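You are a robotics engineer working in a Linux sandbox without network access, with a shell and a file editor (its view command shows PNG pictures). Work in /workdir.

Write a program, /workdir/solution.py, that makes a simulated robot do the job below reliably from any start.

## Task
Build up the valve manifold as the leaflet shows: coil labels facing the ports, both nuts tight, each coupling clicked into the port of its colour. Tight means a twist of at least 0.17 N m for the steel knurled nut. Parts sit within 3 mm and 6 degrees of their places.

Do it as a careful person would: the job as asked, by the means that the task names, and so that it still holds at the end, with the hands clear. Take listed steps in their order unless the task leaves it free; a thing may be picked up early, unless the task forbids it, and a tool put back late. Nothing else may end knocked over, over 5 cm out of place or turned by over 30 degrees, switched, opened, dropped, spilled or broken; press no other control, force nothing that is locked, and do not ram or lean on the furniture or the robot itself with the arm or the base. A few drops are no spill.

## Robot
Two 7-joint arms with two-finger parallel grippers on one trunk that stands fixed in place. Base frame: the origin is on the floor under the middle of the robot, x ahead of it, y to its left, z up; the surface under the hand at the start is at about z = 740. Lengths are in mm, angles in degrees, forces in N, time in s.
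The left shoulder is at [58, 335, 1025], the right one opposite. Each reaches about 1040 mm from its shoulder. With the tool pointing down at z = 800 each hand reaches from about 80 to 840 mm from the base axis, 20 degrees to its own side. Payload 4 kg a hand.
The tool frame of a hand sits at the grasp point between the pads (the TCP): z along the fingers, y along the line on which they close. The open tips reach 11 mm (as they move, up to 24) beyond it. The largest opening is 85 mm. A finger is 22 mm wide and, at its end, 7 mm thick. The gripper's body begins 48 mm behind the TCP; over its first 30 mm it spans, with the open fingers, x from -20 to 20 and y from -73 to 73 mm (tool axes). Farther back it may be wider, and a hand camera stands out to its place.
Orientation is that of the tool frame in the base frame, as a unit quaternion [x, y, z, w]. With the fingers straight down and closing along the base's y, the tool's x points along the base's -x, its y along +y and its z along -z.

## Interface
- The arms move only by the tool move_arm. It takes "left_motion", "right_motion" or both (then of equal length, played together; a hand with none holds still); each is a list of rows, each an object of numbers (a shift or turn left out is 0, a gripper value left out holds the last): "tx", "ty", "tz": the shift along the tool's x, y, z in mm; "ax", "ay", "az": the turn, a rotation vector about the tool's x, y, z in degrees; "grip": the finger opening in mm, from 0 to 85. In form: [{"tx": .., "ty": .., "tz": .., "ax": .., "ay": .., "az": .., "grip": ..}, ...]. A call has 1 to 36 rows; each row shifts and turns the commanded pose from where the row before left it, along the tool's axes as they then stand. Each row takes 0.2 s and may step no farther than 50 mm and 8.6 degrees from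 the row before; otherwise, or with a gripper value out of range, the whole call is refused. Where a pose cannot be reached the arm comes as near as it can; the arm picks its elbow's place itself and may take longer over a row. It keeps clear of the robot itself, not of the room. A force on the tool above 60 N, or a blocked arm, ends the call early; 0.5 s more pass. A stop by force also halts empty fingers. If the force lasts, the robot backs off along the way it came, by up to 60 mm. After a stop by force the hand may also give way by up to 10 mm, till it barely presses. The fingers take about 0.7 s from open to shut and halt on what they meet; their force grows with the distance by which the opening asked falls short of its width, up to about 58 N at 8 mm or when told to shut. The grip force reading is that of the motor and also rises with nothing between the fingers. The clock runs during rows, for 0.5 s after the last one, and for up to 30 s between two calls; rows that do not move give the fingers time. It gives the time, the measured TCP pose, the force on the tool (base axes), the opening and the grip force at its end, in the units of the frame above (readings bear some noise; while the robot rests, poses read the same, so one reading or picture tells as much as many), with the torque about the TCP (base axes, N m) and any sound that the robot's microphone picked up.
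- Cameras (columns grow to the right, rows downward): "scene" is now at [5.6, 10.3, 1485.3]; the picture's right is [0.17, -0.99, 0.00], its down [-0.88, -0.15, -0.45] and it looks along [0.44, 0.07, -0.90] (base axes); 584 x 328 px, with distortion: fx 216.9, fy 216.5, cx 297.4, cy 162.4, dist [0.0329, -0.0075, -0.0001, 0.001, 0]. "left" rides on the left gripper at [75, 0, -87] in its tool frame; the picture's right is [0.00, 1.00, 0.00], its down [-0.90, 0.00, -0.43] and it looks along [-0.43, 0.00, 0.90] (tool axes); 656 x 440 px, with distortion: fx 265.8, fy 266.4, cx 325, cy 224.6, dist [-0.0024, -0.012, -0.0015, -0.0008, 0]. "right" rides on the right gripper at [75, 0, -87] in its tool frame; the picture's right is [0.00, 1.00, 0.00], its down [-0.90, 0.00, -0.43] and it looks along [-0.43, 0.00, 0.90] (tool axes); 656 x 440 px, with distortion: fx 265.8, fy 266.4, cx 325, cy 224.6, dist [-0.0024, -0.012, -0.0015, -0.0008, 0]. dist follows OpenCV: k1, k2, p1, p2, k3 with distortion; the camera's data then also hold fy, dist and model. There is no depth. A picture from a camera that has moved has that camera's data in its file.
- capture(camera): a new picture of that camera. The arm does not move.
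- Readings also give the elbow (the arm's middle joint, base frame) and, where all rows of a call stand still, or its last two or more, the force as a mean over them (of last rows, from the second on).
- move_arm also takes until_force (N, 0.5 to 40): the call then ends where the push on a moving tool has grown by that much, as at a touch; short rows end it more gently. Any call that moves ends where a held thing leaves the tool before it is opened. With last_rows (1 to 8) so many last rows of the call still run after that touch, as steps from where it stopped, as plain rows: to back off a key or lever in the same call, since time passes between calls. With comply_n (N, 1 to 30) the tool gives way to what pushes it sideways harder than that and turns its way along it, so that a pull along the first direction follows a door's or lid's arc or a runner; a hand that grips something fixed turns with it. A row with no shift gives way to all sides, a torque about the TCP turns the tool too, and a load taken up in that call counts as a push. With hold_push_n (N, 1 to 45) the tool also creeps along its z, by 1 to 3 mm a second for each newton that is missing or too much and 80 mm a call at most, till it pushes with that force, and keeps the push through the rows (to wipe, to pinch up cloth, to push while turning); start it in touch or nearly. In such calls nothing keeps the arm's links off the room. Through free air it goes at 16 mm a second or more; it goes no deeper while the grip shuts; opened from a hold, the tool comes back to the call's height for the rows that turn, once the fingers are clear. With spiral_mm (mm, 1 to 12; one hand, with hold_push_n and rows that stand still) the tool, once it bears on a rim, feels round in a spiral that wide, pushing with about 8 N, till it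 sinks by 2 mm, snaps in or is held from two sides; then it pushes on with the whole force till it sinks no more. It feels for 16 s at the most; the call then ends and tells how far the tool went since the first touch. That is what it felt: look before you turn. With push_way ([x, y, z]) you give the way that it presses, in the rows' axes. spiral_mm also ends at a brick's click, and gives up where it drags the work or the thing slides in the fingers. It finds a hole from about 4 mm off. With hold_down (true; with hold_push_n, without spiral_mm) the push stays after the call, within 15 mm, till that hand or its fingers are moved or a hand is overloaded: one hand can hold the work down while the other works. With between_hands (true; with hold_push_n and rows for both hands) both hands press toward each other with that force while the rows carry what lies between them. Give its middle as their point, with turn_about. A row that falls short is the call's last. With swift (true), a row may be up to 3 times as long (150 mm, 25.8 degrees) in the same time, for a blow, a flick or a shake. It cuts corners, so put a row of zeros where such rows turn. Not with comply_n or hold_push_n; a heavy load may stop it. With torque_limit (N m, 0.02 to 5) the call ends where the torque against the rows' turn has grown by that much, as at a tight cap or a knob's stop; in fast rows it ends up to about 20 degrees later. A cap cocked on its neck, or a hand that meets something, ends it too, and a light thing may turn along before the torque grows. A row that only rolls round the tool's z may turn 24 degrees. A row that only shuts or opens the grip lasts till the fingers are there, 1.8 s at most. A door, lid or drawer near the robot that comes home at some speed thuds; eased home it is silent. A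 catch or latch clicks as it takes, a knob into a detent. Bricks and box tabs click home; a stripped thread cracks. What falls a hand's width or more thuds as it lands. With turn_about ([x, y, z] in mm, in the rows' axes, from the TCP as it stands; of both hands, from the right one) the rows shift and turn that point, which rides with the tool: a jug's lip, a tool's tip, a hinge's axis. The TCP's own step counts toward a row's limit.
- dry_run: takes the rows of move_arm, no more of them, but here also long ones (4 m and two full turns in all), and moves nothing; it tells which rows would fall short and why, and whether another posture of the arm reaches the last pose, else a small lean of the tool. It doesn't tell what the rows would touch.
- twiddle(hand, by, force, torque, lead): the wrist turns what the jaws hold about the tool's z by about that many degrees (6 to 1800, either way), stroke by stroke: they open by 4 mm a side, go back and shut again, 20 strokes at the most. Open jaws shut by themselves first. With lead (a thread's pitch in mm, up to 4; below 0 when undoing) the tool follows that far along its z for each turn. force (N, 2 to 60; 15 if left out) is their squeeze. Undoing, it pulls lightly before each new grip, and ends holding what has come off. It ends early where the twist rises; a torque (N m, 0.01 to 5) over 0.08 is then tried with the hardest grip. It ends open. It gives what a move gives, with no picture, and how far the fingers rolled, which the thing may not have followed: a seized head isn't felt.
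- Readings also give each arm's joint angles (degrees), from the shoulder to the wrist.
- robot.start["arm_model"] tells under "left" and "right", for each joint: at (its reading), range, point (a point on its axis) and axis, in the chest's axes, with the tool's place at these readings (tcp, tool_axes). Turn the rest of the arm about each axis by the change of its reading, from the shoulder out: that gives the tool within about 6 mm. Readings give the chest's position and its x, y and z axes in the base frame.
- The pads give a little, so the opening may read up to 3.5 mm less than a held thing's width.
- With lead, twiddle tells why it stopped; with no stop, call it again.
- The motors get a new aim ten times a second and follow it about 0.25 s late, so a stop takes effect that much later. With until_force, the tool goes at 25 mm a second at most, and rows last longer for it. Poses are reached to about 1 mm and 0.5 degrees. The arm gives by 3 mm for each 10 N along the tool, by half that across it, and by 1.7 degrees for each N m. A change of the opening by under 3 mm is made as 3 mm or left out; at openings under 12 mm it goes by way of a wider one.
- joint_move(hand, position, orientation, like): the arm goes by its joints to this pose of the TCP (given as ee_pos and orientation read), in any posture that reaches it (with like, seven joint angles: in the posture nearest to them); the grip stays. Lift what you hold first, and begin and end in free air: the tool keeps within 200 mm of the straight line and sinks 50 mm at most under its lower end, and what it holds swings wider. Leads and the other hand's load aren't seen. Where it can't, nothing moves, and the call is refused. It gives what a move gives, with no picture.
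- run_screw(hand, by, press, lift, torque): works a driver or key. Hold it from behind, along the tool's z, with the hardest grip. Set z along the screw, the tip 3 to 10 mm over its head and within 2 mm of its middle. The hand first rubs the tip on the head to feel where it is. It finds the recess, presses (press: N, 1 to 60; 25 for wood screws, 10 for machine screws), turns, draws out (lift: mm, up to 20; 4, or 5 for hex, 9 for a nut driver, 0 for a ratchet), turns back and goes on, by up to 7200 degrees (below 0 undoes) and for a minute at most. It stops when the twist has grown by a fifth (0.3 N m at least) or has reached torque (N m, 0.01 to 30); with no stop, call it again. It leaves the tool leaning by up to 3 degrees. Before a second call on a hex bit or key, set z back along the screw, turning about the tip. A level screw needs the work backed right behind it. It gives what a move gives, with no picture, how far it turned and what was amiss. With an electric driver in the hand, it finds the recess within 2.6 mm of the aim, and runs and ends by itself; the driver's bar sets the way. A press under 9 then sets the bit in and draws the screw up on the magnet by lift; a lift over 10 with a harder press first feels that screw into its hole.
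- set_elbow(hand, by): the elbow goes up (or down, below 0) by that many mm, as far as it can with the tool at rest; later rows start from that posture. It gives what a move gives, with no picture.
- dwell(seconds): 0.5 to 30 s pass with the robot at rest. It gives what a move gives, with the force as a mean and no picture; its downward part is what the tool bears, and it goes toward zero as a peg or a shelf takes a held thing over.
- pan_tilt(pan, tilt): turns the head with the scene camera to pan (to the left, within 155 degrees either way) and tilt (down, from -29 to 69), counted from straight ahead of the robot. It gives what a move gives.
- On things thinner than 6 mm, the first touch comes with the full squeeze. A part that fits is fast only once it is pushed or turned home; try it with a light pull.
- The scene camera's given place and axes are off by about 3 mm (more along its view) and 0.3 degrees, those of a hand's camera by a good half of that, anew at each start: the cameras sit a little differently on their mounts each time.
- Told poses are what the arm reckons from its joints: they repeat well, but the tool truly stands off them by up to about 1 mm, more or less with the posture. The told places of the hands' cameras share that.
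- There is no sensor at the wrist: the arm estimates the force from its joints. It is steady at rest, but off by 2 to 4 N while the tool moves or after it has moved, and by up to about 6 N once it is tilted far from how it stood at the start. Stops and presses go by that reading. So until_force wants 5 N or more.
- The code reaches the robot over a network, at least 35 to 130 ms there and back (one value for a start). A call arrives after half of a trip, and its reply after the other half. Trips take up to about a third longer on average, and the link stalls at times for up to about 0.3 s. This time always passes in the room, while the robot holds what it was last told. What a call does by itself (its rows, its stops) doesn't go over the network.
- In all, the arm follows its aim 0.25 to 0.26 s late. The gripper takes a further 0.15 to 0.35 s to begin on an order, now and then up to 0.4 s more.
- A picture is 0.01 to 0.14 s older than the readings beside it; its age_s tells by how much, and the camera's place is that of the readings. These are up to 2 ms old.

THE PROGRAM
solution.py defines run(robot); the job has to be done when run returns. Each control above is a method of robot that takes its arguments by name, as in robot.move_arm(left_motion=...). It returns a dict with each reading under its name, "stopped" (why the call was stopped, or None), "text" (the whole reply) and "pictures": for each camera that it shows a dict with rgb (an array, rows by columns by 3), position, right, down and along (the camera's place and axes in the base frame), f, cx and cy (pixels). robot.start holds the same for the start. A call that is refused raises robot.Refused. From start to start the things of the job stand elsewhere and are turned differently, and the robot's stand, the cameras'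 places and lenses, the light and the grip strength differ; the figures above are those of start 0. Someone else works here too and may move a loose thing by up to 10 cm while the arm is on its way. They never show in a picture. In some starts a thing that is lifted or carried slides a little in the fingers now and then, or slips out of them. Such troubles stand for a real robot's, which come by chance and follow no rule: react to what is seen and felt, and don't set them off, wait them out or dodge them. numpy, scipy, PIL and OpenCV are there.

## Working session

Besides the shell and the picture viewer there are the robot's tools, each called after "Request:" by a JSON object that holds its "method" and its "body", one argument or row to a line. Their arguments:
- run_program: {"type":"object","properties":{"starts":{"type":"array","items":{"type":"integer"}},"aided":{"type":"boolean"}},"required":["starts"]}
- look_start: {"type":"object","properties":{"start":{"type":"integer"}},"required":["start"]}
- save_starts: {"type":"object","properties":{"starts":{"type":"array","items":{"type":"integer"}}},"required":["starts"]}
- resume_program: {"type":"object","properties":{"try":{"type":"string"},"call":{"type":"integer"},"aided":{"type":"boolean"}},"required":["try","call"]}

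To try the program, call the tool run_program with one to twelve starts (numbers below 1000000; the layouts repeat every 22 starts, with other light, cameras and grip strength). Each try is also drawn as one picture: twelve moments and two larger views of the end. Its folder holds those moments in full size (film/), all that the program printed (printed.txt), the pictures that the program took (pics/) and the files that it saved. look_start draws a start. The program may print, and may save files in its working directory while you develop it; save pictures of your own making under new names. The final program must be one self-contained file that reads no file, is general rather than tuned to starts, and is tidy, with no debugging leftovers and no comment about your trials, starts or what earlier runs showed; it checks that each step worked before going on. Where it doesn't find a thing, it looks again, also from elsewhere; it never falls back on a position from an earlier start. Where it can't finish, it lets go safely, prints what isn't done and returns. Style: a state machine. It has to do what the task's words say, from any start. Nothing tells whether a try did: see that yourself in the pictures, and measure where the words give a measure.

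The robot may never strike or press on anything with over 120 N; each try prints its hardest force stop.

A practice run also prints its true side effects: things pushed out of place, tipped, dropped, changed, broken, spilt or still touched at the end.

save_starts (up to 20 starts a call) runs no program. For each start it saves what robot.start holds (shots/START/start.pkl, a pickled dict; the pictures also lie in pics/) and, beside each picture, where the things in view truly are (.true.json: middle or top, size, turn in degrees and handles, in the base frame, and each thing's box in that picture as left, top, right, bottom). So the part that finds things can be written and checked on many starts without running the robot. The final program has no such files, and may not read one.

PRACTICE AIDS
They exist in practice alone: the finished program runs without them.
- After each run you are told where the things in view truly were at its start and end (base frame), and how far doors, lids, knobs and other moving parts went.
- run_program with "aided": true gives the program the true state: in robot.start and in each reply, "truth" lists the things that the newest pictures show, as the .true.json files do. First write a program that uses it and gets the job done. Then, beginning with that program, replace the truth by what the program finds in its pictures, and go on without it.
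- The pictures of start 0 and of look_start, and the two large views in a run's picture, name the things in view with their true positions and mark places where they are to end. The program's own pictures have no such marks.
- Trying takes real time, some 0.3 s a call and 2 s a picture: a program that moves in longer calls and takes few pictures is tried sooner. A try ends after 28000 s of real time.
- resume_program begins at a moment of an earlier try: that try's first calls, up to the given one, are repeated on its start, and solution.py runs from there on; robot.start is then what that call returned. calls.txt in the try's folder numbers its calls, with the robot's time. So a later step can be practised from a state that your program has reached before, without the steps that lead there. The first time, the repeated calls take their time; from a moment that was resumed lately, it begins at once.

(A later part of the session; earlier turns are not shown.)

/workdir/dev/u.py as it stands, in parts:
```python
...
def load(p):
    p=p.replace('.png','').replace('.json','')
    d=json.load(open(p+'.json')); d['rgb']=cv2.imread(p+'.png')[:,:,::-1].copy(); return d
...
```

View /workdir/runs/061_start707/film.png

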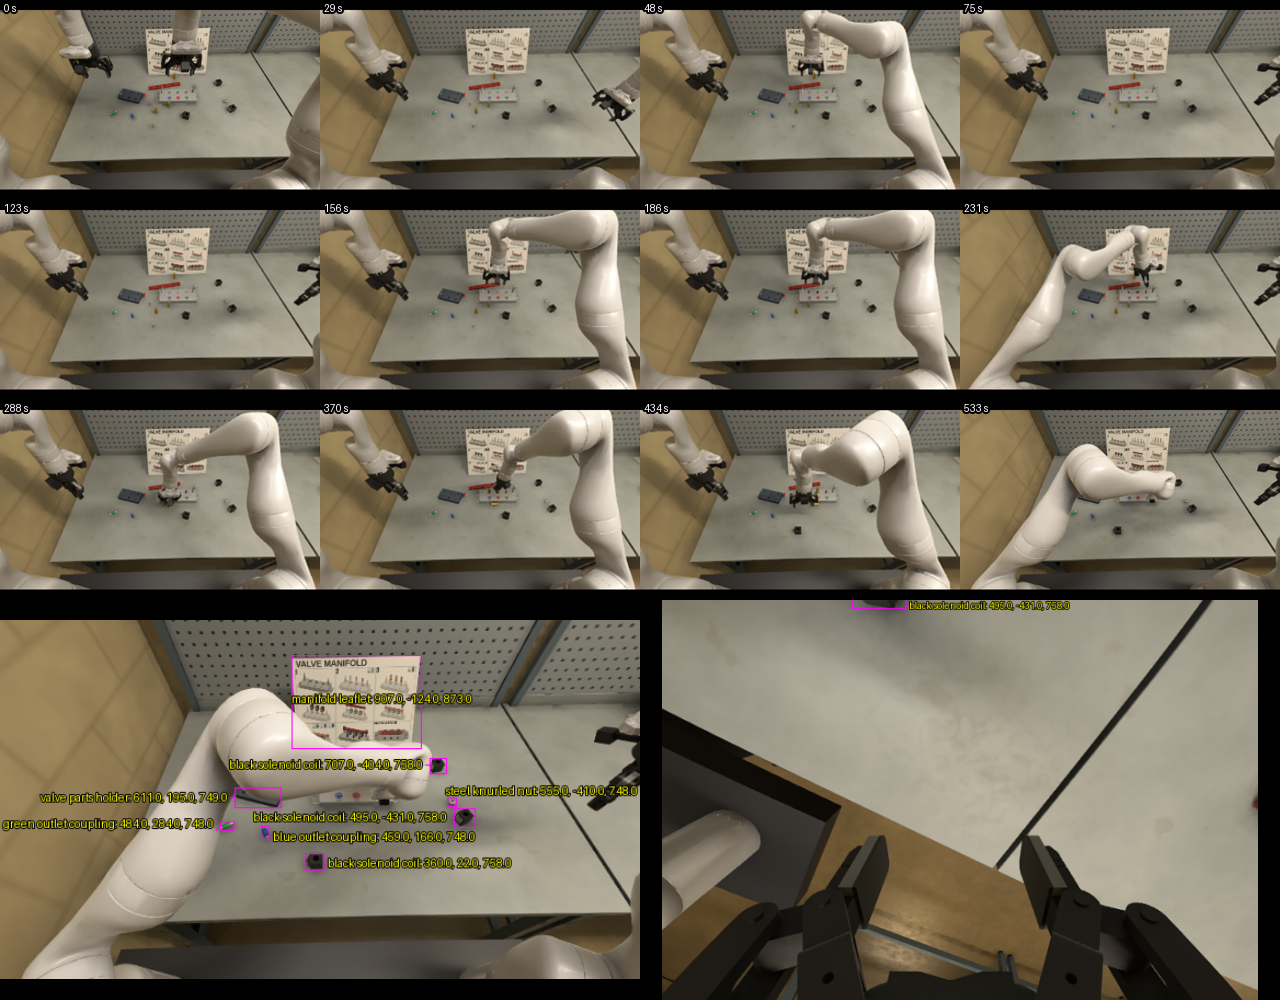

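```bash
cd /workdir && cat dev/t_drop.py; cat dev/t_head.py | head -30
```

```text
from core import *
exec(open('dev/fake.py').read())
SL=[(PLUNGER,shift(0,y,-14)) for y in STATIONS]+[(TUBE,shift(0,y,-5)) for y in STATIONS]+[(COIL,shift(0,y,0)@turn(-90*Z)) for y in STATIONS]+[(BAR,shift(0,0,36)@turn(90*Z))]+[(NUT,shift(0,y,54)) for y in STUDS]+[(k,shift(PORT_X,y,-3.5)) for k,y in zip(COUPLINGS,(-54,0,54))]
rng=np.random.default_rng(int(sys.argv[2])); T0=time.time()
for run,V,B,th in cached(eval(sys.argv[1])):
    M=B.manifold[0].pose; B.area=M[:2, 3] + (-380, -520), M[:2, 3] + (260, 540)
    L=Link(Fake(run)); arms=[Arm(L,'left'),Arm(L,'right')]; Pilot(arms,B); P=Planner(arms,B)
    for trial in range(int(sys.argv[3])):
        i=rng.integers(15); kind,seat=SL[i]; B.things=[copy(t) for t in th]
        for k,s in SL[:i]:
            t=min([t for t in B.loose() if t.kind is k],key=lambda t:norm(t.middle-M[:3,3])); t.pose=M@s; t.fitted=True
        t=rng.choice([t for t in B.loose() if t.kind is kind]); src=t.middle; B.things.remove(t); r=rng.integers(len(kind.rests))
        for _ in range(500):
            a=rng.random(); p=a*src[:2]+(1-a)*(M@seat)[:2,3]+rng.normal(0,25,2); top=[b for b in B.obstacles() if b.shape in(BLOCK,HOLDER.shape) and b.distance(np.r_[p,B.height+12][None])[0]<-5.5]
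            z=top[0].middle[2]+top[0].shape.extent[2] if top else B.height
            t.pose=shift(*p,z)@turn(rng.random()*360*Z)@kind.rests[r]
            if t.clearance(B.obstacles())>-.1 and B.has_room_for(t): break
        B.things.append(t); o=[]; t0=time.time(); loc=apply(inverse(M),t.middle).round(); hd=heading((inverse(M)@t.pose)[:3,2]); cl=t.clearance([b for b in B.obstacles(t) if b not in top],60)
        for k,s in [x for x in SL[i:] if x[0] is kind]:
            for _ in range(9):
                T=P.next_transfer(k,M@s)
                if not T: break
                o.append(f"{'*' if T.thing is t else T.thing.kind.name[:3]}{'' if T.home else '>'+str(T.thing.kind.rank(T.put.tool@inverse(T.put.grasp.hold)))}")
                T.thing.pose=T.put.tool@inverse(T.put.grasp.hold)
                if T.home: T.thing.fitted=True; break
            if not(T and T.home) or t.fitted: break
        if not t.fitted or len(o)>7: print(run,'ok' if t.fitted else 'FAIL',kind.name,i,'rest',r,'TOP'*len(top),loc,f'h{hd:.0f} cl{cl:.0f} {time.time()-t0:.0f}s',*o,flush=True)
print('done',round(time.time()-T0))
from core import *
exec(open('dev/fake.py').read())
SL=[(PLUNGER,shift(0,y,-14)) for y in STATIONS]+[(TUBE,shift(0,y,-5)) for y in STATIONS]+[(COIL,shift(0,y,0)@turn(-90*Z)) for y in STATIONS]+[(BAR,shift(0,0,36)@turn(90*Z))]+[(NUT,shift(0,y,54)) for y in STUDS]+[(k,shift(PORT_X,y,-3.5)) for k,y in zip(COUPLINGS,(-54,0,54))]
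rng=np.random.default_rng(int(sys.argv[2])); T0=time.time()
for run,V,B,th in cached(eval(sys.argv[1])):
    M=B.manifold[0].pose; B.area=M[:2, 3] + (-380, -520), M[:2, 3] + (260, 540)
    L=Link(Fake(run)); arms=[Arm(L,'left'),Arm(L,'right')]; Pilot(arms,B); P=Planner(arms,B)
    for trial in range(int(sys.argv[3])):
        i=trial; kind,seat=SL[i]; B.things=[copy(t) for t in th]
        for k,s in SL[:i]:
            t=min([t for t in B.loose() if t.kind is k],key=lambda t:norm(t.middle-M[:3,3])); t.pose=M@s; t.fitted=True
        t=rng.choice([t for t in B.loose() if t.kind is kind]); src=t.middle; B.things.remove(t); r=rng.integers(len(kind.rests))
        top=[]; t.pose=M@seat@turn(-90*Z); t.pose=t.end_for_end().pose
        B.things.append(t); o=[]; t0=time.time(); loc=apply(inverse(M),t.middle).round(); hd=heading((inverse(M)@t.pose)[:3,2]); cl=t.clearance([b for b in B.obstacles(t) if b not in top],60)
        for k,s in [x for x in SL[i:] if x[0] is kind]:
            for _ in range(9):
                T=P.next_transfer(k,M@s)
                if not T: break
                o.append(f"[{T.pick.arm.name[0]} lean{angle(T.pick.tool[:3,2],-Z):.0f} play{T.pick.grasp.play:.0f} w{T.pick.grasp.width:.0f}]{'*' if T.thing is t else T.thing.kind.name[:3]}{'' if T.home else '>'+str(T.thing.kind.rank(T.put.tool@inverse(T.put.grasp.hold)))}")
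                T.thing.pose=T.put.tool@inverse(T.put.grasp.hold)
                if T.home: T.thing.fitted=True; break
            if not(T and T.home) or t.fitted: break
        print(run,'ok' if t.fitted else 'FAIL',kind.name,i,'rest',r,'TOP'*len(top),loc,f'h{hd:.0f} cl{cl:.0f} {time.time()-t0:.0f}s',*o,flush=True)
print('done',round(time.time()-T0))
```

```bash
cd /workdir && (timeout 560 python3 dev/t_drop.py '[0,3,7,10]' 1 14 > /tmp/d1.txt 2>&1 &  (timeout 150 python3 dev/t_head.py '[0,5]' 1 3; timeout 400 python3 dev/t_drop.py '[11,18,20]' 2 12) > /tmp/d2.txt 2>&1; wait); cut -c1-220 /tmp/d1.txt /tmp/d2.txt
```

```text
done 453
0 ok plunger 0 rest 1  [ 0. 54.  4.] h-90 cl-14 8s [l lean45 play8 w10]*>1 [r lean0 play8 w10]plu [r lean0 play8 w10]plu [r lean45 play8 w10]*
0 ok plunger 1 rest 1  [0. 0. 4.] h-90 cl-14 5s [l lean45 play8 w10]*>1 [r lean0 play8 w10]plu [r lean45 play8 w10]*
0 ok plunger 2 rest 0  [  0. -54.   4.] h-90 cl-14 3s [l lean45 play8 w10]*>1 [r lean45 play8 w10]*
5 ok plunger 0 rest 1  [ 0. 54.  4.] h-90 cl-14 6s [l lean45 play8 w10]*>1 [r lean0 play8 w10]plu [l lean15 play8 w10]plu [l lean45 play8 w10]*
5 ok plunger 1 rest 0  [0. 0. 4.] h-90 cl-14 4s [l lean45 play8 w10]*>1 [l lean15 play8 w10]plu [l lean45 play8 w10]*
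5 ok plunger 2 rest 0  [ -0. -54.   4.] h-90 cl-14 3s [l lean45 play8 w10]*>1 [l lean45 play8 w10]*
done 30
done 296
```

```bash
cd /workdir && cat src/*.py > solution.py && python3 -c "import solution" && rm -rf __pycache__ && cp solution.py solution_clean_062.py && rm -rf src_bak_062 && cp -r src src_bak_062; python3 -m pyflakes solution.py 2>&1 | head
```

```text
python3.13: No module named pyflakes
```

Request:
{"method": "run_program", "body": {
  "starts": [711,712,713,714,715,716,717,718,719,720,721]
}}

```text
start 711: the program ran to its end; ended at 1437 s after 617 calls; force stops 0; side effects: none; picture: runs/062_start711/film.png
truly, at the start (base frame, mm): valve plunger middle [512.0, 35.0, 758.0], turned -49.0 degrees; brass core tube middle [761.0, 38.0, 765.0], turned -21.0 degrees; black solenoid coil middle [568.0, -419.0, 758.0], turned -88.0 degrees; valve plunger middle [823.0, 96.0, 758.0], turned 111.0 degrees; brass core tube middle [412.0, -121.0, 765.0], turned 149.0 degrees; black solenoid coil middle [512.0, -224.0, 758.0], turned -98.0 degrees; valve plunger middle [482.0, -143.0, 758.0], turned 86.0 degrees; brass core tube middle [578.0, 193.0, 765.0], turned 70.0 degrees; black solenoid coil middle [688.0, -543.0, 758.0], turned 72.0 degrees; red clamp bar middle [736.0, -228.0, 746.0], turned 88.0 degrees; blue outlet coupling middle [693.0, 31.0, 748.0], turned -112.0 degrees; red outlet coupling middle [685.0, -36.0, 748.0], turned 50.0 degrees; green outlet coupling middle [514.0, -64.0, 748.0], turned -139.0 degrees; steel knurled nut middle [598.0, -369.0, 748.0], turned -160.0 degrees; steel knurled nut middle [690.0, -462.0, 748.0], turned -58.0 degrees; valve parts holder middle [605.0, 45.0, 749.0],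 turned -90.0 degrees
truly, at the end (base frame, mm): brass core tube middle [667.0, -210.0, 790.0], turned -20.0 degrees; black solenoid coil middle [674.0, -156.0, 788.0], turned -90.0 degrees; brass core tube middle [667.0, -156.0, 790.0], turned 88.0 degrees; black solenoid coil middle [673.0, -210.0, 788.0], turned -90.0 degrees; brass core tube middle [667.0, -264.0, 790.0], turned 26.0 degrees; black solenoid coil middle [673.0, -264.0, 788.0], turned -90.0 degrees; red clamp bar middle [667.0, -210.0, 812.0], turned 90.0 degrees; blue outlet coupling middle [623.0, -156.0, 781.0], turned 180.0 degrees; red outlet coupling middle [623.0, -210.0, 781.0], turned 34.0 degrees; green outlet coupling middle [623.0, -264.0, 781.0], turned -178.0 degrees; steel knurled nut middle [667.0, -308.0, 826.0], turned 158.0 degrees; steel knurled nut middle [667.0, -112.0, 826.0], turned -30.0 degrees; valve parts holder middle [605.0, 45.0, 749.0], turned -90.0 degrees
The manifold is built up.

start 712: the program ran to its end; ended at 1422 s after 608 calls; force stops 0; side effects: none; picture: runs/062_start712/film.png
truly, at the start (base frame, mm): valve plunger middle [434.0, 35.0, 758.0], turned 27.0 degrees; brass core tube middle [636.0, 192.0, 765.0], turned -40.0 degrees; black solenoid coil middle [386.0, -61.0, 758.0], turned 24.0 degrees; valve plunger middle [767.0, 57.0, 758.0], turned -144.0 degrees; brass core tube middle [444.0, -42.0, 765.0], turned 51.0 degrees; black solenoid coil middle [748.0, -393.0, 758.0], turned 21.0 degrees; valve plunger middle [622.0, 320.0, 758.0], turned 79.0 degrees; brass core tube middle [751.0, 157.0, 765.0], turned 154.0 degrees; black solenoid coil middle [593.0, -294.0, 758.0], turned 10.0 degrees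; red clamp bar middle [719.0, -118.0, 746.0], turned 91.0 degrees; blue outlet coupling middle [396.0, 223.0, 748.0], turned -171.0 degrees; red outlet coupling middle [437.0, 302.0, 748.0], turned -29.0 degrees; green outlet coupling middle [507.0, 53.0, 748.0], turned -140.0 degrees; steel knurled nut middle [673.0, -166.0, 748.0], turned -11.0 degrees; steel knurled nut middle [675.0, 51.0, 748.0], turned -165.0 degrees; valve parts holder middle [555.0, 195.0, 749.0], turned -90.0 degrees
truly, at the end (base frame, mm): brass core tube middle [617.0, -60.0, 790.0], turned -54.0 degrees; black solenoid coil middle [623.0, -6.0, 788.0], turned -90.0 degrees; brass core tube middle [617.0, -6.0, 790.0], turned 53.0 degrees; black solenoid coil middle [624.0, -114.0, 788.0], turned -90.0 degrees; brass core tube middle [617.0, -114.0, 790.0], turned 139.0 degrees; black solenoid coil middle [623.0, -60.0, 788.0], turned -90.0 degrees; red clamp bar middle [617.0, -61.0, 812.0], turned 90.0 degrees; blue outlet coupling middle [574.0, -6.0, 781.0], turned -178.0 degrees; red outlet coupling middle [573.0, -60.0, 781.0], turned 101.0 degrees; green outlet coupling middle [573.0, -114.0, 781.0], turned 140.0 degrees; steel knurled nut middle [617.0, 38.0, 827.0], turned 109.0 degrees; steel knurled nut middle [617.0, -158.0, 826.0], turned -154.0 degrees; valve parts holder middle [555.0, 195.0, 749.0], turned -90.0 degrees
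The manifold is built up.

start 713: the program ran to its end; ended at 1328 s after 543 calls; force stops 0; side effects: none; picture: runs/062_start713/film.png
truly, at the start (base frame, mm): valve plunger middle [469.0, -30.0, 758.0], turned 131.0 degrees; brass core tube middle [455.0, -75.0, 765.0], turned 155.0 degrees; black solenoid coil middle [400.0, -423.0, 758.0], turned 5.0 degrees; brass core tube middle [534.0, -189.0, 765.0], turned 103.0 degrees; black solenoid coil middle [490.0, -251.0, 758.0], turned 158.0 degrees; valve plunger middle [383.0, 59.0, 758.0], turned 178.0 degrees; brass core tube middle [580.0, 161.0, 765.0], turned -20.0 degrees; black solenoid coil middle [700.0, -299.0, 758.0], turned -133.0 degrees; red clamp bar middle [844.0, 47.0, 746.0], turned -39.0 degrees; blue outlet coupling middle [672.0, -123.0, 748.0], turned 89.0 degrees; red outlet coupling middle [394.0, -2.0, 748.0], turned -115.0 degrees; green outlet coupling middle [706.0, 8.0, 748.0], turned 106.0 degrees; steel knurled nut middle [780.0, -179.0, 748.0], turned -46.0 degrees; steel knurled nut middle [497.0, -449.0, 748.0], turned -42.0 degrees; valve parts holder middle [555.0, 45.0, 749.0], turned -90.0 degrees
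truly, at the end (base frame, mm): brass core tube middle [617.0, -156.0, 790.0], turned 94.0 degrees; black solenoid coil middle [624.0, -265.0, 788.0], turned -90.0 degrees; black solenoid coil middle [623.0, -156.0, 788.0], turned -90.0 degrees; black solenoid coil middle [623.0, -211.0, 788.0], turned -90.0 degrees; red clamp bar middle [617.0, -211.0, 812.0], turned -90.0 degrees; blue outlet coupling middle [573.0, -156.0, 781.0], turned -102.0 degrees; red outlet coupling middle [573.0, -210.0, 781.0], turned -180.0 degrees; green outlet coupling middle [574.0, -264.0, 781.0], turned 166.0 degrees; steel knurled nut middle [617.0, -308.0, 826.0], turned -104.0 degrees; steel knurled nut middle [617.0, -112.0, 826.0], turned -17.0 degrees; valve parts holder middle [555.0, 45.0, 749.0], turned -90.0 degrees
The manifold is built up.

start 714: the program ran to its end; ended at 1442 s after 588 calls; force stops 0; side effects: none; picture: runs/062_start714/film.png
truly, at the start (base frame, mm): valve plunger middle [757.0, 50.0, 758.0], turned -167.0 degrees; brass core tube middle [469.0, -23.0, 765.0], turned 28.0 degrees; black solenoid coil middle [411.0, -185.0, 758.0], turned 99.0 degrees; valve plunger middle [763.0, -50.0, 758.0], turned -72.0 degrees; brass core tube middle [463.0, -249.0, 765.0], turned -167.0 degrees; black solenoid coil middle [397.0, -251.0, 758.0], turned 53.0 degrees; brass core tube middle [480.0, -152.0, 765.0], turned -28.0 degrees; black solenoid coil middle [508.0, -365.0, 758.0], turned -15.0 degrees; red clamp bar middle [721.0, -299.0, 746.0], turned -84.0 degrees; blue outlet coupling middle [721.0, -51.0, 748.0], turned 96.0 degrees; red outlet coupling middle [672.0, -252.0, 748.0], turned -88.0 degrees;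 green outlet coupling middle [531.0, -185.0, 748.0], turned -116.0 degrees; steel knurled nut middle [594.0, -384.0, 748.0], turned 69.0 degrees; steel knurled nut middle [424.0, -431.0, 748.0], turned -100.0 degrees; valve parts holder middle [555.0, 45.0, 749.0], turned -90.0 degrees; manifold leaflet middle [901.0, -262.0, 873.0], turned -85.0 degrees
truly, at the end (base frame, mm): black solenoid coil middle [623.0, -210.0, 788.0], turned -89.0 degrees; black solenoid coil middle [624.0, -264.0, 788.0], turned -90.0 degrees; brass core tube middle [617.0, -210.0, 790.0], turned -44.0 degrees; black solenoid coil middle [624.0, -156.0, 788.0], turned -91.0 degrees; red clamp bar middle [617.0, -209.0, 812.0], turned -90.0 degrees; blue outlet coupling middle [573.0, -156.0, 781.0], turned -180.0 degrees; red outlet coupling middle [573.0, -210.0, 781.0], turned 171.0 degrees; green outlet coupling middle [573.0, -264.0, 781.0], turned -124.0 degrees; steel knurled nut middle [617.0, -112.0, 826.0], turned 78.0 degrees; steel knurled nut middle [617.0, -308.0, 826.0], turned -144.0 degrees; valve parts holder middle [555.0, 45.0, 749.0], turned -90.0 degrees
The manifold is built up.

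start 715: the program ran to its end; ended at 1413 s after 582 calls; force stops 0; side effects: none; picture: runs/062_start715/film.png
truly, at the start (base frame, mm): valve plunger middle [471.0, -107.0, 758.0], turned -92.0 degrees; brass core tube middle [698.0, 214.0, 765.0], turned -119.0 degrees; black solenoid coil middle [435.0, -183.0, 758.0], turned 84.0 degrees; valve plunger middle [529.0, -110.0, 745.0], turned 80.0 degrees; brass core tube middle [695.0, 102.0, 765.0], turned -172.0 degrees; black solenoid coil middle [755.0, -468.0, 758.0], turned 16.0 degrees; valve plunger middle [709.0, -68.0, 758.0], turned -103.0 degrees; brass core tube middle [752.0, -89.0, 765.0], turned 4.0 degrees; black solenoid coil middle [440.0, -265.0, 758.0], turned 89.0 degrees; red clamp bar middle [683.0, -206.0, 746.0], turned -93.0 degrees; blue outlet coupling middle [486.0, -45.0, 748.0], turned -164.0 degrees; red outlet coupling middle [466.0, 115.0, 748.0], turned 96.0 degrees; green outlet coupling middle [653.0, 166.0, 748.0], turned 75.0 degrees; steel knurled nut middle [768.0, -35.0, 748.0], turned 25.0 degrees; steel knurled nut middle [614.0, -394.0, 748.0], turned -47.0 degrees; valve parts holder middle [555.0, 95.0, 749.0], turned -90.0 degrees
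truly, at the end (base frame, mm): brass core tube middle [617.0, -214.0, 790.0], turned -104.0 degrees; black solenoid coil middle [623.0, -160.0, 788.0], turned -90.0 degrees; brass core tube middle [617.0, -160.0, 790.0], turned 143.0 degrees; black solenoid coil middle [624.0, -105.0, 788.0], turned -90.0 degrees; brass core tube middle [617.0, -106.0, 790.0], turned 9.0 degrees; black solenoid coil middle [623.0, -215.0, 788.0], turned -90.0 degrees; red clamp bar middle [617.0, -160.0, 812.0], turned -90.0 degrees; blue outlet coupling middle [573.0, -106.0, 781.0], turned -180.0 degrees; red outlet coupling middle [573.0, -160.0, 781.0], turned -180.0 degrees; green outlet coupling middle [573.0, -214.0, 781.0], turned 180.0 degrees; steel knurled nut middle [617.0, -258.0, 826.0], turned -6.0 degrees; steel knurled nut middle [617.0, -62.0, 827.0], turned -14.0 degrees; valve parts holder middle [555.0, 95.0, 749.0], turned -90.0 degrees
Hitch: the right hand was stopped: stopped in row 4 (right hand): the held thing left the tool; the commanded pose is now the measured one
The manifold is built up.

start 716: the program ran to its end; ended at 1452 s after 637 calls; force stops 1, the hardest at 60 N; side effects: none; picture: runs/062_start716/film.png
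truly, at the start (base frame, mm): valve plunger middle [688.0, 46.0, 758.0], turned -21.0 degrees; brass core tube middle [768.0, -141.0, 765.0], turned 89.0 degrees; black solenoid coil middle [592.0, -499.0, 758.0], turned 20.0 degrees; valve plunger middle [559.0, -131.0, 758.0], turned 116.0 degrees; brass core tube middle [507.0, -30.0, 765.0], turned 56.0 degrees; black solenoid coil middle [397.0, -481.0, 758.0], turned -58.0 degrees; valve plunger middle [685.0, 11.0, 758.0], turned -84.0 degrees; brass core tube middle [822.0, 125.0, 765.0], turned 160.0 degrees; black solenoid coil middle [526.0, -249.0, 758.0], turned -32.0 degrees; red clamp bar middle [431.0, -132.0, 746.0], turned 147.0 degrees; blue outlet coupling middle [781.0, -27.0, 748.0], turned -103.0 degrees; red outlet coupling middle [752.0, 122.0, 748.0], turned 136.0 degrees; green outlet coupling middle [831.0, 42.0, 748.0], turned 77.0 degrees; steel knurled nut middle [695.0, -379.0, 748.0], turned -11.0 degrees; steel knurled nut middle [741.0, -189.0, 748.0], turned 106.0 degrees; valve parts holder middle [605.0, 45.0, 749.0], turned -90.0 degrees
truly, at the end (base frame, mm): brass core tube middle [668.0, -210.0, 790.0], turned 44.0 degrees; black solenoid coil middle [673.0, -264.0, 788.0], turned -90.0 degrees; brass core tube middle [667.0, -156.0, 790.0], turned 12.0 degrees; black solenoid coil middle [674.0, -210.0, 788.0], turned -90.0 degrees; black solenoid coil middle [673.0, -156.0, 788.0], turned -90.0 degrees; red clamp bar middle [668.0, -209.0, 812.0], turned 90.0 degrees; blue outlet coupling middle [624.0, -156.0, 781.0], turned 102.0 degrees; red outlet coupling middle [624.0, -210.0, 781.0], turned 169.0 degrees; green outlet coupling middle [623.0, -264.0,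 781.0], turned 147.0 degrees; steel knurled nut middle [667.0, -112.0, 827.0], turned 15.0 degrees; steel knurled nut middle [667.0, -308.0, 826.0], turned 11.0 degrees; valve parts holder middle [605.0, 45.0, 749.0], turned -90.0 degrees
Hitch: the coil is not where it was
The manifold is built up.

start 717: the program ran to its end; ended at 1239 s after 521 calls; force stops 0; side effects: none; picture: runs/062_start717/film.png
truly, at the start (base frame, mm): valve plunger middle [679.0, -174.0, 758.0], turned 169.0 degrees; brass core tube middle [633.0, 17.0, 765.0], turned -88.0 degrees; black solenoid coil middle [590.0, -455.0, 758.0], turned 74.0 degrees; valve plunger middle [488.0, -199.0, 758.0], turned -142.0 degrees; brass core tube middle [640.0, 66.0, 765.0], turned 157.0 degrees; black solenoid coil middle [399.0, -255.0, 758.0], turned 137.0 degrees; valve plunger middle [526.0, -117.0, 758.0], turned 91.0 degrees; brass core tube middle [515.0, -149.0, 765.0], turned -179.0 degrees; black solenoid coil middle [767.0, -425.0, 758.0], turned 2.0 degrees; red clamp bar middle [728.0, -166.0, 746.0], turned -86.0 degrees; blue outlet coupling middle [468.0, -142.0, 748.0], turned 96.0 degrees; red outlet coupling middle [502.0, -292.0, 748.0], turned -49.0 degrees; green outlet coupling middle [791.0, 8.0, 748.0], turned 50.0 degrees; steel knurled nut middle [638.0, -529.0, 748.0], turned -125.0 degrees; steel knurled nut middle [576.0, -387.0, 748.0], turned -39.0 degrees; valve parts holder middle [555.0, 45.0, 749.0], turned -90.0 degrees
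truly, at the end (base frame, mm): brass core tube middle [617.0, -210.0, 790.0], turned -103.0 degrees; black solenoid coil middle [624.0, -210.0, 788.0], turned -90.0 degrees; brass core tube middle [617.0, -264.0, 790.0], turned 97.0 degrees; black solenoid coil middle [624.0, -156.0, 788.0], turned -90.0 degrees; brass core tube middle [617.0, -156.0, 790.0], turned 136.0 degrees; black solenoid coil middle [624.0, -264.0, 788.0], turned -90.0 degrees; red clamp bar middle [617.0, -211.0, 812.0], turned -90.0 degrees; blue outlet coupling middle [573.0, -157.0, 781.0], turned 174.0 degrees; red outlet coupling middle [573.0, -210.0, 781.0], turned -180.0 degrees; green outlet coupling middle [573.0, -264.0, 781.0], turned 165.0 degrees; steel knurled nut middle [617.0, -112.0, 826.0], turned -105.0 degrees; steel knurled nut middle [617.0, -308.0, 826.0], turned -68.0 degrees; valve parts holder middle [555.0, 45.0, 749.0], turned -90.0 degrees
The manifold is built up.

start 718: the program ran to its end; ended at 1451 s after 628 calls; force stops 0; side effects: none; picture: runs/062_start718/film.png
truly, at the start (base frame, mm): valve plunger middle [545.0, 148.0, 758.0], turned 36.0 degrees; brass core tube middle [786.0, 49.0, 765.0], turned 6.0 degrees; black solenoid coil middle [720.0, -486.0, 758.0], turned -17.0 degrees; valve plunger middle [513.0, 156.0, 758.0], turned -112.0 degrees; brass core tube middle [508.0, -268.0, 765.0], turned -166.0 degrees; black solenoid coil middle [659.0, -608.0, 758.0], turned 6.0 degrees; valve plunger middle [769.0, -118.0, 758.0], turned 107.0 degrees; brass core tube middle [707.0, 9.0, 765.0], turned 118.0 degrees; black solenoid coil middle [585.0, -417.0, 758.0], turned -134.0 degrees; red clamp bar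 middle [724.0, -318.0, 746.0], turned -135.0 degrees; blue outlet coupling middle [598.0, 157.0, 748.0], turned 137.0 degrees; red outlet coupling middle [652.0, -88.0, 748.0], turned -26.0 degrees; green outlet coupling middle [710.0, -106.0, 748.0], turned 65.0 degrees; steel knurled nut middle [439.0, -123.0, 748.0], turned -132.0 degrees; steel knurled nut middle [595.0, -514.0, 748.0], turned 41.0 degrees; valve parts holder middle [555.0, 45.0, 749.0], turned -90.0 degrees
truly, at the end (base frame, mm): black solenoid coil middle [623.0, -210.0, 788.0], turned -90.0 degrees; black solenoid coil middle [623.0, -264.0, 788.0], turned -90.0 degrees; black solenoid coil middle [624.0, -156.0, 788.0], turned -90.0 degrees; red clamp bar middle [617.0, -210.0, 812.0], turned -90.0 degrees; blue outlet coupling middle [574.0, -156.0, 781.0], turned 102.0 degrees; red outlet coupling middle [574.0, -210.0, 781.0], turned -177.0 degrees; green outlet coupling middle [573.0, -264.0, 781.0], turned -102.0 degrees; steel knurled nut middle [617.0, -308.0, 826.0], turned 168.0 degrees; steel knurled nut middle [617.0, -112.0, 826.0], turned 63.0 degrees; valve parts holder middle [555.0, 45.0, 749.0], turned -90.0 degrees
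The manifold is built up.

start 719: the program ran to its end; ended at 1505 s after 658 calls; force stops 0; side effects: none; picture: runs/062_start719/film.png
truly, at the start (base frame, mm): valve plunger middle [719.0, -45.0, 758.0], turned -159.0 degrees; brass core tube middle [335.0, 74.0, 765.0], turned -131.0 degrees; black solenoid coil middle [691.0, -167.0, 758.0], turned 166.0 degrees; valve plunger middle [670.0, 162.0, 758.0], turned 150.0 degrees; brass core tube middle [651.0, 57.0, 765.0], turned -55.0 degrees; black solenoid coil middle [636.0, -361.0, 758.0], turned -128.0 degrees; valve plunger middle [477.0, -75.0, 758.0], turned 154.0 degrees; brass core tube middle [755.0, -15.0, 765.0], turned -154.0 degrees; black solenoid coil middle [756.0, -337.0, 758.0], turned 59.0 degrees; red clamp bar middle [525.0, -200.0, 746.0], turned -96.0 degrees; blue outlet coupling middle [482.0, 23.0, 748.0], turned -121.0 degrees; red outlet coupling middle [418.0, 114.0, 748.0], turned -5.0 degrees; green outlet coupling middle [735.0, 141.0, 748.0], turned 127.0 degrees; steel knurled nut middle [771.0, -256.0, 748.0], turned -177.0 degrees; steel knurled nut middle [454.0, -414.0, 748.0], turned 148.0 degrees; valve parts holder middle [555.0, 145.0, 749.0], turned -90.0 degrees
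truly, at the end (base frame, mm): brass core tube middle [617.0, -110.0, 790.0], turned -176.0 degrees; black solenoid coil middle [623.0, -164.0, 788.0], turned -90.0 degrees; black solenoid coil middle [624.0, -56.0, 788.0], turned -90.0 degrees; black solenoid coil middle [624.0, -110.0, 788.0], turned -90.0 degrees; red clamp bar middle [618.0, -110.0, 812.0], turned -90.0 degrees; blue outlet coupling middle [573.0, -56.0, 781.0], turned -180.0 degrees; red outlet coupling middle [573.0, -110.0, 781.0], turned -179.0 degrees; green outlet coupling middle [574.0, -164.0, 781.0], turned 169.0 degrees; steel knurled nut middle [617.0, -208.0, 826.0], turned 178.0 degrees; steel knurled nut middle [617.0, -12.0, 827.0], turned 177.0 degrees; valve parts holder middle [555.0, 145.0, 749.0], turned -90.0 degrees
Hitch: the right hand was stopped: stopped in row 6 (right hand): the held thing left the tool; the commanded pose is now the measured one
Hitch: the right hand was stopped: stopped in row 6 (right hand): the held thing left the tool; the commanded pose is now the measured one
The manifold is built up.

start 720: the program ran to its end; ended at 1426 s after 599 calls; force stops 0; side effects: none; picture: runs/062_start720/film.png
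truly, at the start (base frame, mm): valve plunger middle [462.0, 4.0, 758.0], turned -118.0 degrees; brass core tube middle [644.0, 6.0, 765.0], turned -16.0 degrees; black solenoid coil middle [367.0, -496.0, 758.0], turned 140.0 degrees; valve plunger middle [685.0, 45.0, 758.0], turned 118.0 degrees; brass core tube middle [788.0, -26.0, 765.0], turned 170.0 degrees; black solenoid coil middle [494.0, -384.0, 758.0], turned 137.0 degrees; valve plunger middle [677.0, 157.0, 758.0], turned 179.0 degrees; brass core tube middle [479.0, -308.0, 765.0], turned 130.0 degrees; black solenoid coil middle [686.0, -352.0, 758.0], turned -18.0 degrees; red clamp bar middle [691.0, -193.0, 746.0], turned 80.0 degrees; blue outlet coupling middle [356.0, 63.0, 748.0], turned 12.0 degrees; red outlet coupling middle [710.0, -37.0, 748.0], turned 124.0 degrees; green outlet coupling middle [736.0, 50.0, 748.0], turned -76.0 degrees; steel knurled nut middle [508.0, -260.0, 748.0], turned 120.0 degrees; steel knurled nut middle [778.0, -192.0, 748.0], turned 143.0 degrees; valve parts holder middle [555.0, 45.0, 749.0], turned -90.0 degrees
truly, at the end (base frame, mm): brass core tube middle [617.0, -157.0, 790.0], turned -60.0 degrees; black solenoid coil middle [623.0, -157.0, 788.0], turned -90.0 degrees; brass core tube middle [617.0, -265.0, 790.0], turned 51.0 degrees; black solenoid coil middle [624.0, -265.0, 788.0], turned -90.0 degrees; brass core tube middle [617.0, -210.0, 790.0], turned 145.0 degrees; black solenoid coil middle [624.0, -211.0, 788.0], turned -90.0 degrees; red clamp bar middle [618.0, -211.0, 812.0], turned 90.0 degrees; blue outlet coupling middle [573.0, -156.0, 781.0], turned -180.0 degrees; red outlet coupling middle [573.0, -210.0, 781.0],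 turned -169.0 degrees; green outlet coupling middle [573.0, -264.0, 781.0], turned -177.0 degrees; steel knurled nut middle [617.0, -112.0, 826.0], turned 110.0 degrees; steel knurled nut middle [617.0, -308.0, 826.0], turned 83.0 degrees; valve parts holder middle [555.0, 45.0, 749.0], turned -90.0 degrees
Hitch: the coil is not where it was
The manifold is built up.

start 721: the program ran to its end; ended at 1567 s after 682 calls; force stops 0; side effects: none; picture: runs/062_start721/film.png
truly, at the start (base frame, mm): valve plunger middle [666.0, 28.0, 758.0], turned -59.0 degrees; brass core tube middle [654.0, 101.0, 765.0], turned 3.0 degrees; black solenoid coil middle [458.0, -127.0, 758.0], turned 12.0 degrees; valve plunger middle [500.0, 140.0, 758.0], turned -87.0 degrees; brass core tube middle [488.0, -251.0, 765.0], turned 145.0 degrees; black solenoid coil middle [617.0, -519.0, 758.0], turned 2.0 degrees; valve plunger middle [411.0, -144.0, 758.0], turned 165.0 degrees; brass core tube middle [777.0, 14.0, 765.0], turned 178.0 degrees; black solenoid coil middle [731.0, -420.0, 758.0], turned 24.0 degrees; red clamp bar middle [464.0, -431.0, 746.0], turned -152.0 degrees; blue outlet coupling middle [689.0, -42.0, 748.0], turned 29.0 degrees; red outlet coupling middle [432.0, -51.0, 748.0], turned -157.0 degrees; green outlet coupling middle [640.0, 166.0, 748.0], turned -68.0 degrees; steel knurled nut middle [705.0, -241.0, 748.0], turned -2.0 degrees; steel knurled nut middle [734.0, -305.0, 748.0], turned 90.0 degrees; valve parts holder middle [555.0, 45.0, 749.0], turned -90.0 degrees
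truly, at the end (base frame, mm): black solenoid coil middle [624.0, -264.0, 788.0], turned -90.0 degrees; black solenoid coil middle [624.0, -156.0, 788.0], turned -90.0 degrees; black solenoid coil middle [624.0, -210.0, 788.0], turned -90.0 degrees; red clamp bar middle [618.0, -211.0, 812.0], turned -90.0 degrees; blue outlet coupling middle [573.0, -156.0, 781.0], turned -43.0 degrees; red outlet coupling middle [574.0, -210.0, 781.0], turned -179.0 degrees; green outlet coupling middle [573.0, -264.0, 781.0], turned 179.0 degrees; steel knurled nut middle [617.0, -308.0, 826.0], turned -39.0 degrees; steel knurled nut middle [617.0, -112.0, 827.0], turned 110.0 degrees; valve parts holder middle [555.0, 45.0, 749.0], turned -90.0 degrees
Hitch: the left hand was stopped: stopped in row 1 (left hand): the held thing left the tool; the commanded pose is now the measured one
Hitch: the plunger does not sit in its place
Hitch: the left hand was stopped: stopped in row 8 (left hand): the held thing left the tool; the commanded pose is now the measured one
The manifold is built up.
```

```bash
cd /workdir; cat dev/mont.py dev/lp.py; for s in 711 712 713 714 715 716 717 718 719 720 721; do echo -n "$s: "; ls runs/062_start$s/pics/*.png | sed 's/.*\///' | sort -n | tail -4 | tr '\n' ' '; grep -c Knock runs/062_start$s/printed.txt; done
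```

```text
import glob,os,sys
from PIL import Image,ImageDraw
run=sys.argv[1]; ns=[int(n) for n in sys.argv[2].split(',')]; out=sys.argv[3]
fs=[f for n in ns for f in glob.glob(f'runs/{run}/pics/{n:03d}_*.png') if 'scene' not in f]
W,H=656,440; c=2
im=Image.new('RGB',(W*c,H*((len(fs)+c-1)//c)))
for i,f in enumerate(fs):
    p=Image.open(f).convert('RGB'); ImageDraw.Draw(p).text((3,3),os.path.basename(f),fill=(255,255,0)); im.paste(p,(W*(i%c),H*(i//c)))
im.save(out)
# list pictures of a try between two calls, with the tool position; optionally montage some: lp.py RUN a b [n1,n2,..]
import sys,glob,json,os,numpy as np
from PIL import Image,ImageDraw
run,a,b=sys.argv[1],int(sys.argv[2]),int(sys.argv[3])
fs=sorted(glob.glob(f'runs/{run}/pics/*.json'),key=lambda f:int(os.path.basename(f).split('_')[0]))
fs=[f for f in fs if a<=int(os.path.basename(f).split('_')[0])<=b and 'true' not in f and 'scene' not in f]
if len(sys.argv)<5:
    o=[]
    for f in fs:
        j=json.load(open(f)); p,d,al=(np.array(j[k]) for k in('position','down','along'))
        x=-0.9*d-0.43*al; z=-0.43*d+0.9*al; t=p-75*x+87*z
        o.append(f"{os.path.basename(f)[:-5].replace('_right','r').replace('_left','l')}({t[0]:.0f},{t[1]:.0f},{t[2]:.0f})")
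    print(*o)
else:
    ns=[int(n) for n in sys.argv[4].split(',')]; fs=[f for f in fs if int(os.path.basename(f).split('_')[0]) in ns]
    W,H=436,330; cols=3; im=Image.new('RGB',(W*cols,H*((len(fs)+cols-1)//cols)))
    for i,f in enumerate(fs):
        p=Image.open(f[:-5]+'.png').crop((328-145,110,328+145,330)).resize((W,H),Image.LANCZOS); ImageDraw.Draw(p).text((3,3),os.path.basename(f)[:-5],fill=(255,255,0)); im.paste(p,(W*(i%cols),H*(i//cols)))
    im.save('view/lp.png')
711: 664_right.png 666_right.png 668_right.png 670_right.png 0
712: 655_left.png 658_right.png 660_right.png 662_right.png 0
713: 588_right.png 590_right.png 592_right.png 595_right.png 0
714: 633_right.png 635_right.png 637_right.png 639_right.png 0
715: 628_right.png 630_right.png 632_right.png 634_right.png 0
716: 686_right.png 688_right.png 690_right.png 692_right.png 0
717: 565_right.png 567_right.png 569_right.png 571_right.png 0
718: 675_right.png 677_right.png 679_right.png 681_right.png 0
719: 706_right.png 708_right.png 710_right.png 712_right.png 0
720: 647_right.png 649_right.png 651_right.png 653_right.png 0
721: 734_right.png 736_right.png 738_right.png 740_right.png 0
```

```bash
cd /workdir && cat > dev/endcheck.py <<'E'
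# montage of the manifold after the third plunger and at the end: endcheck.py RUN start:x:y ...
import sys,glob,json,os,numpy as np
from PIL import Image,ImageDraw
run=sys.argv[1]; S=[a.split(':') for a in sys.argv[2:]]
W,H=430,260; cols=3
ims=[Image.new('RGB',(W*cols,H*((len(S)+cols-1)//cols))) for _ in range(2)]
for i,(s,x,y) in enumerate(S):
    M=np.array([float(x),float(y),770.])
    fs=sorted((f for f in glob.glob(f'runs/{run}_start{s}/pics/*.json') if 'true' not in f and 'scene' not in f),key=lambda f:int(os.path.basename(f).split('_')[0]))
    J=[json.load(open(f)) for f in fs]
    def pr(j,P):
        d=P-np.array(j['position']); z=d@j['along']; return np.c_[j['cx']+j['f']*(d@j['right'])/z,j['cy']+j['f']*(d@j['down'])/z]
    def miss(j,P): return np.linalg.norm(np.array(j['position'])+200*np.array(j['along'])-P)
    box=M+np.array([[a,b,c] for a in(-62,20) for b in(-112,112) for c in(0,62)])
    k1=min(range(26,len(J)//2),key=lambda k:miss(J[k],M+(-44,-24,6))+min(miss(J[k+1],M+(-44,-84,6)),miss(J[k-1],M+(-44,-84,6))))
    k2=min(range(len(J)-4,len(J)),key=lambda k:miss(J[k],M+(-44,0,20)))
    for im,k in zip(ims,(k1,k2)):
        px=pr(J[k],box); c=(px.min(0)+px.max(0))/2; h=max((np.ptp(px,axis=0)/(W,H)))/2
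        p=Image.open(fs[k][:-5]+'.png').convert('RGB').crop((c[0]-h*W,c[1]-h*H,c[0]+h*W,c[1]+h*H)).resize((W,H),Image.LANCZOS)
        ImageDraw.Draw(p).text((3,3),s+' '+os.path.basename(fs[k])[:-5],fill=(255,255,0)); im.paste(p,(W*(i%cols),H*(i//cols)))
ims[0].save('view/end_plungers.png'); ims[1].save('view/end_final.png')
E
python3 dev/endcheck.py 062 711:667:-210 712:617:-60 713:617:-210 714:617:-210 715:617:-160 716:667:-210 717:617:-210 718:617:-210 719:617:-110 720:617:-210 721:617:-210
```

```text
(no output)
```

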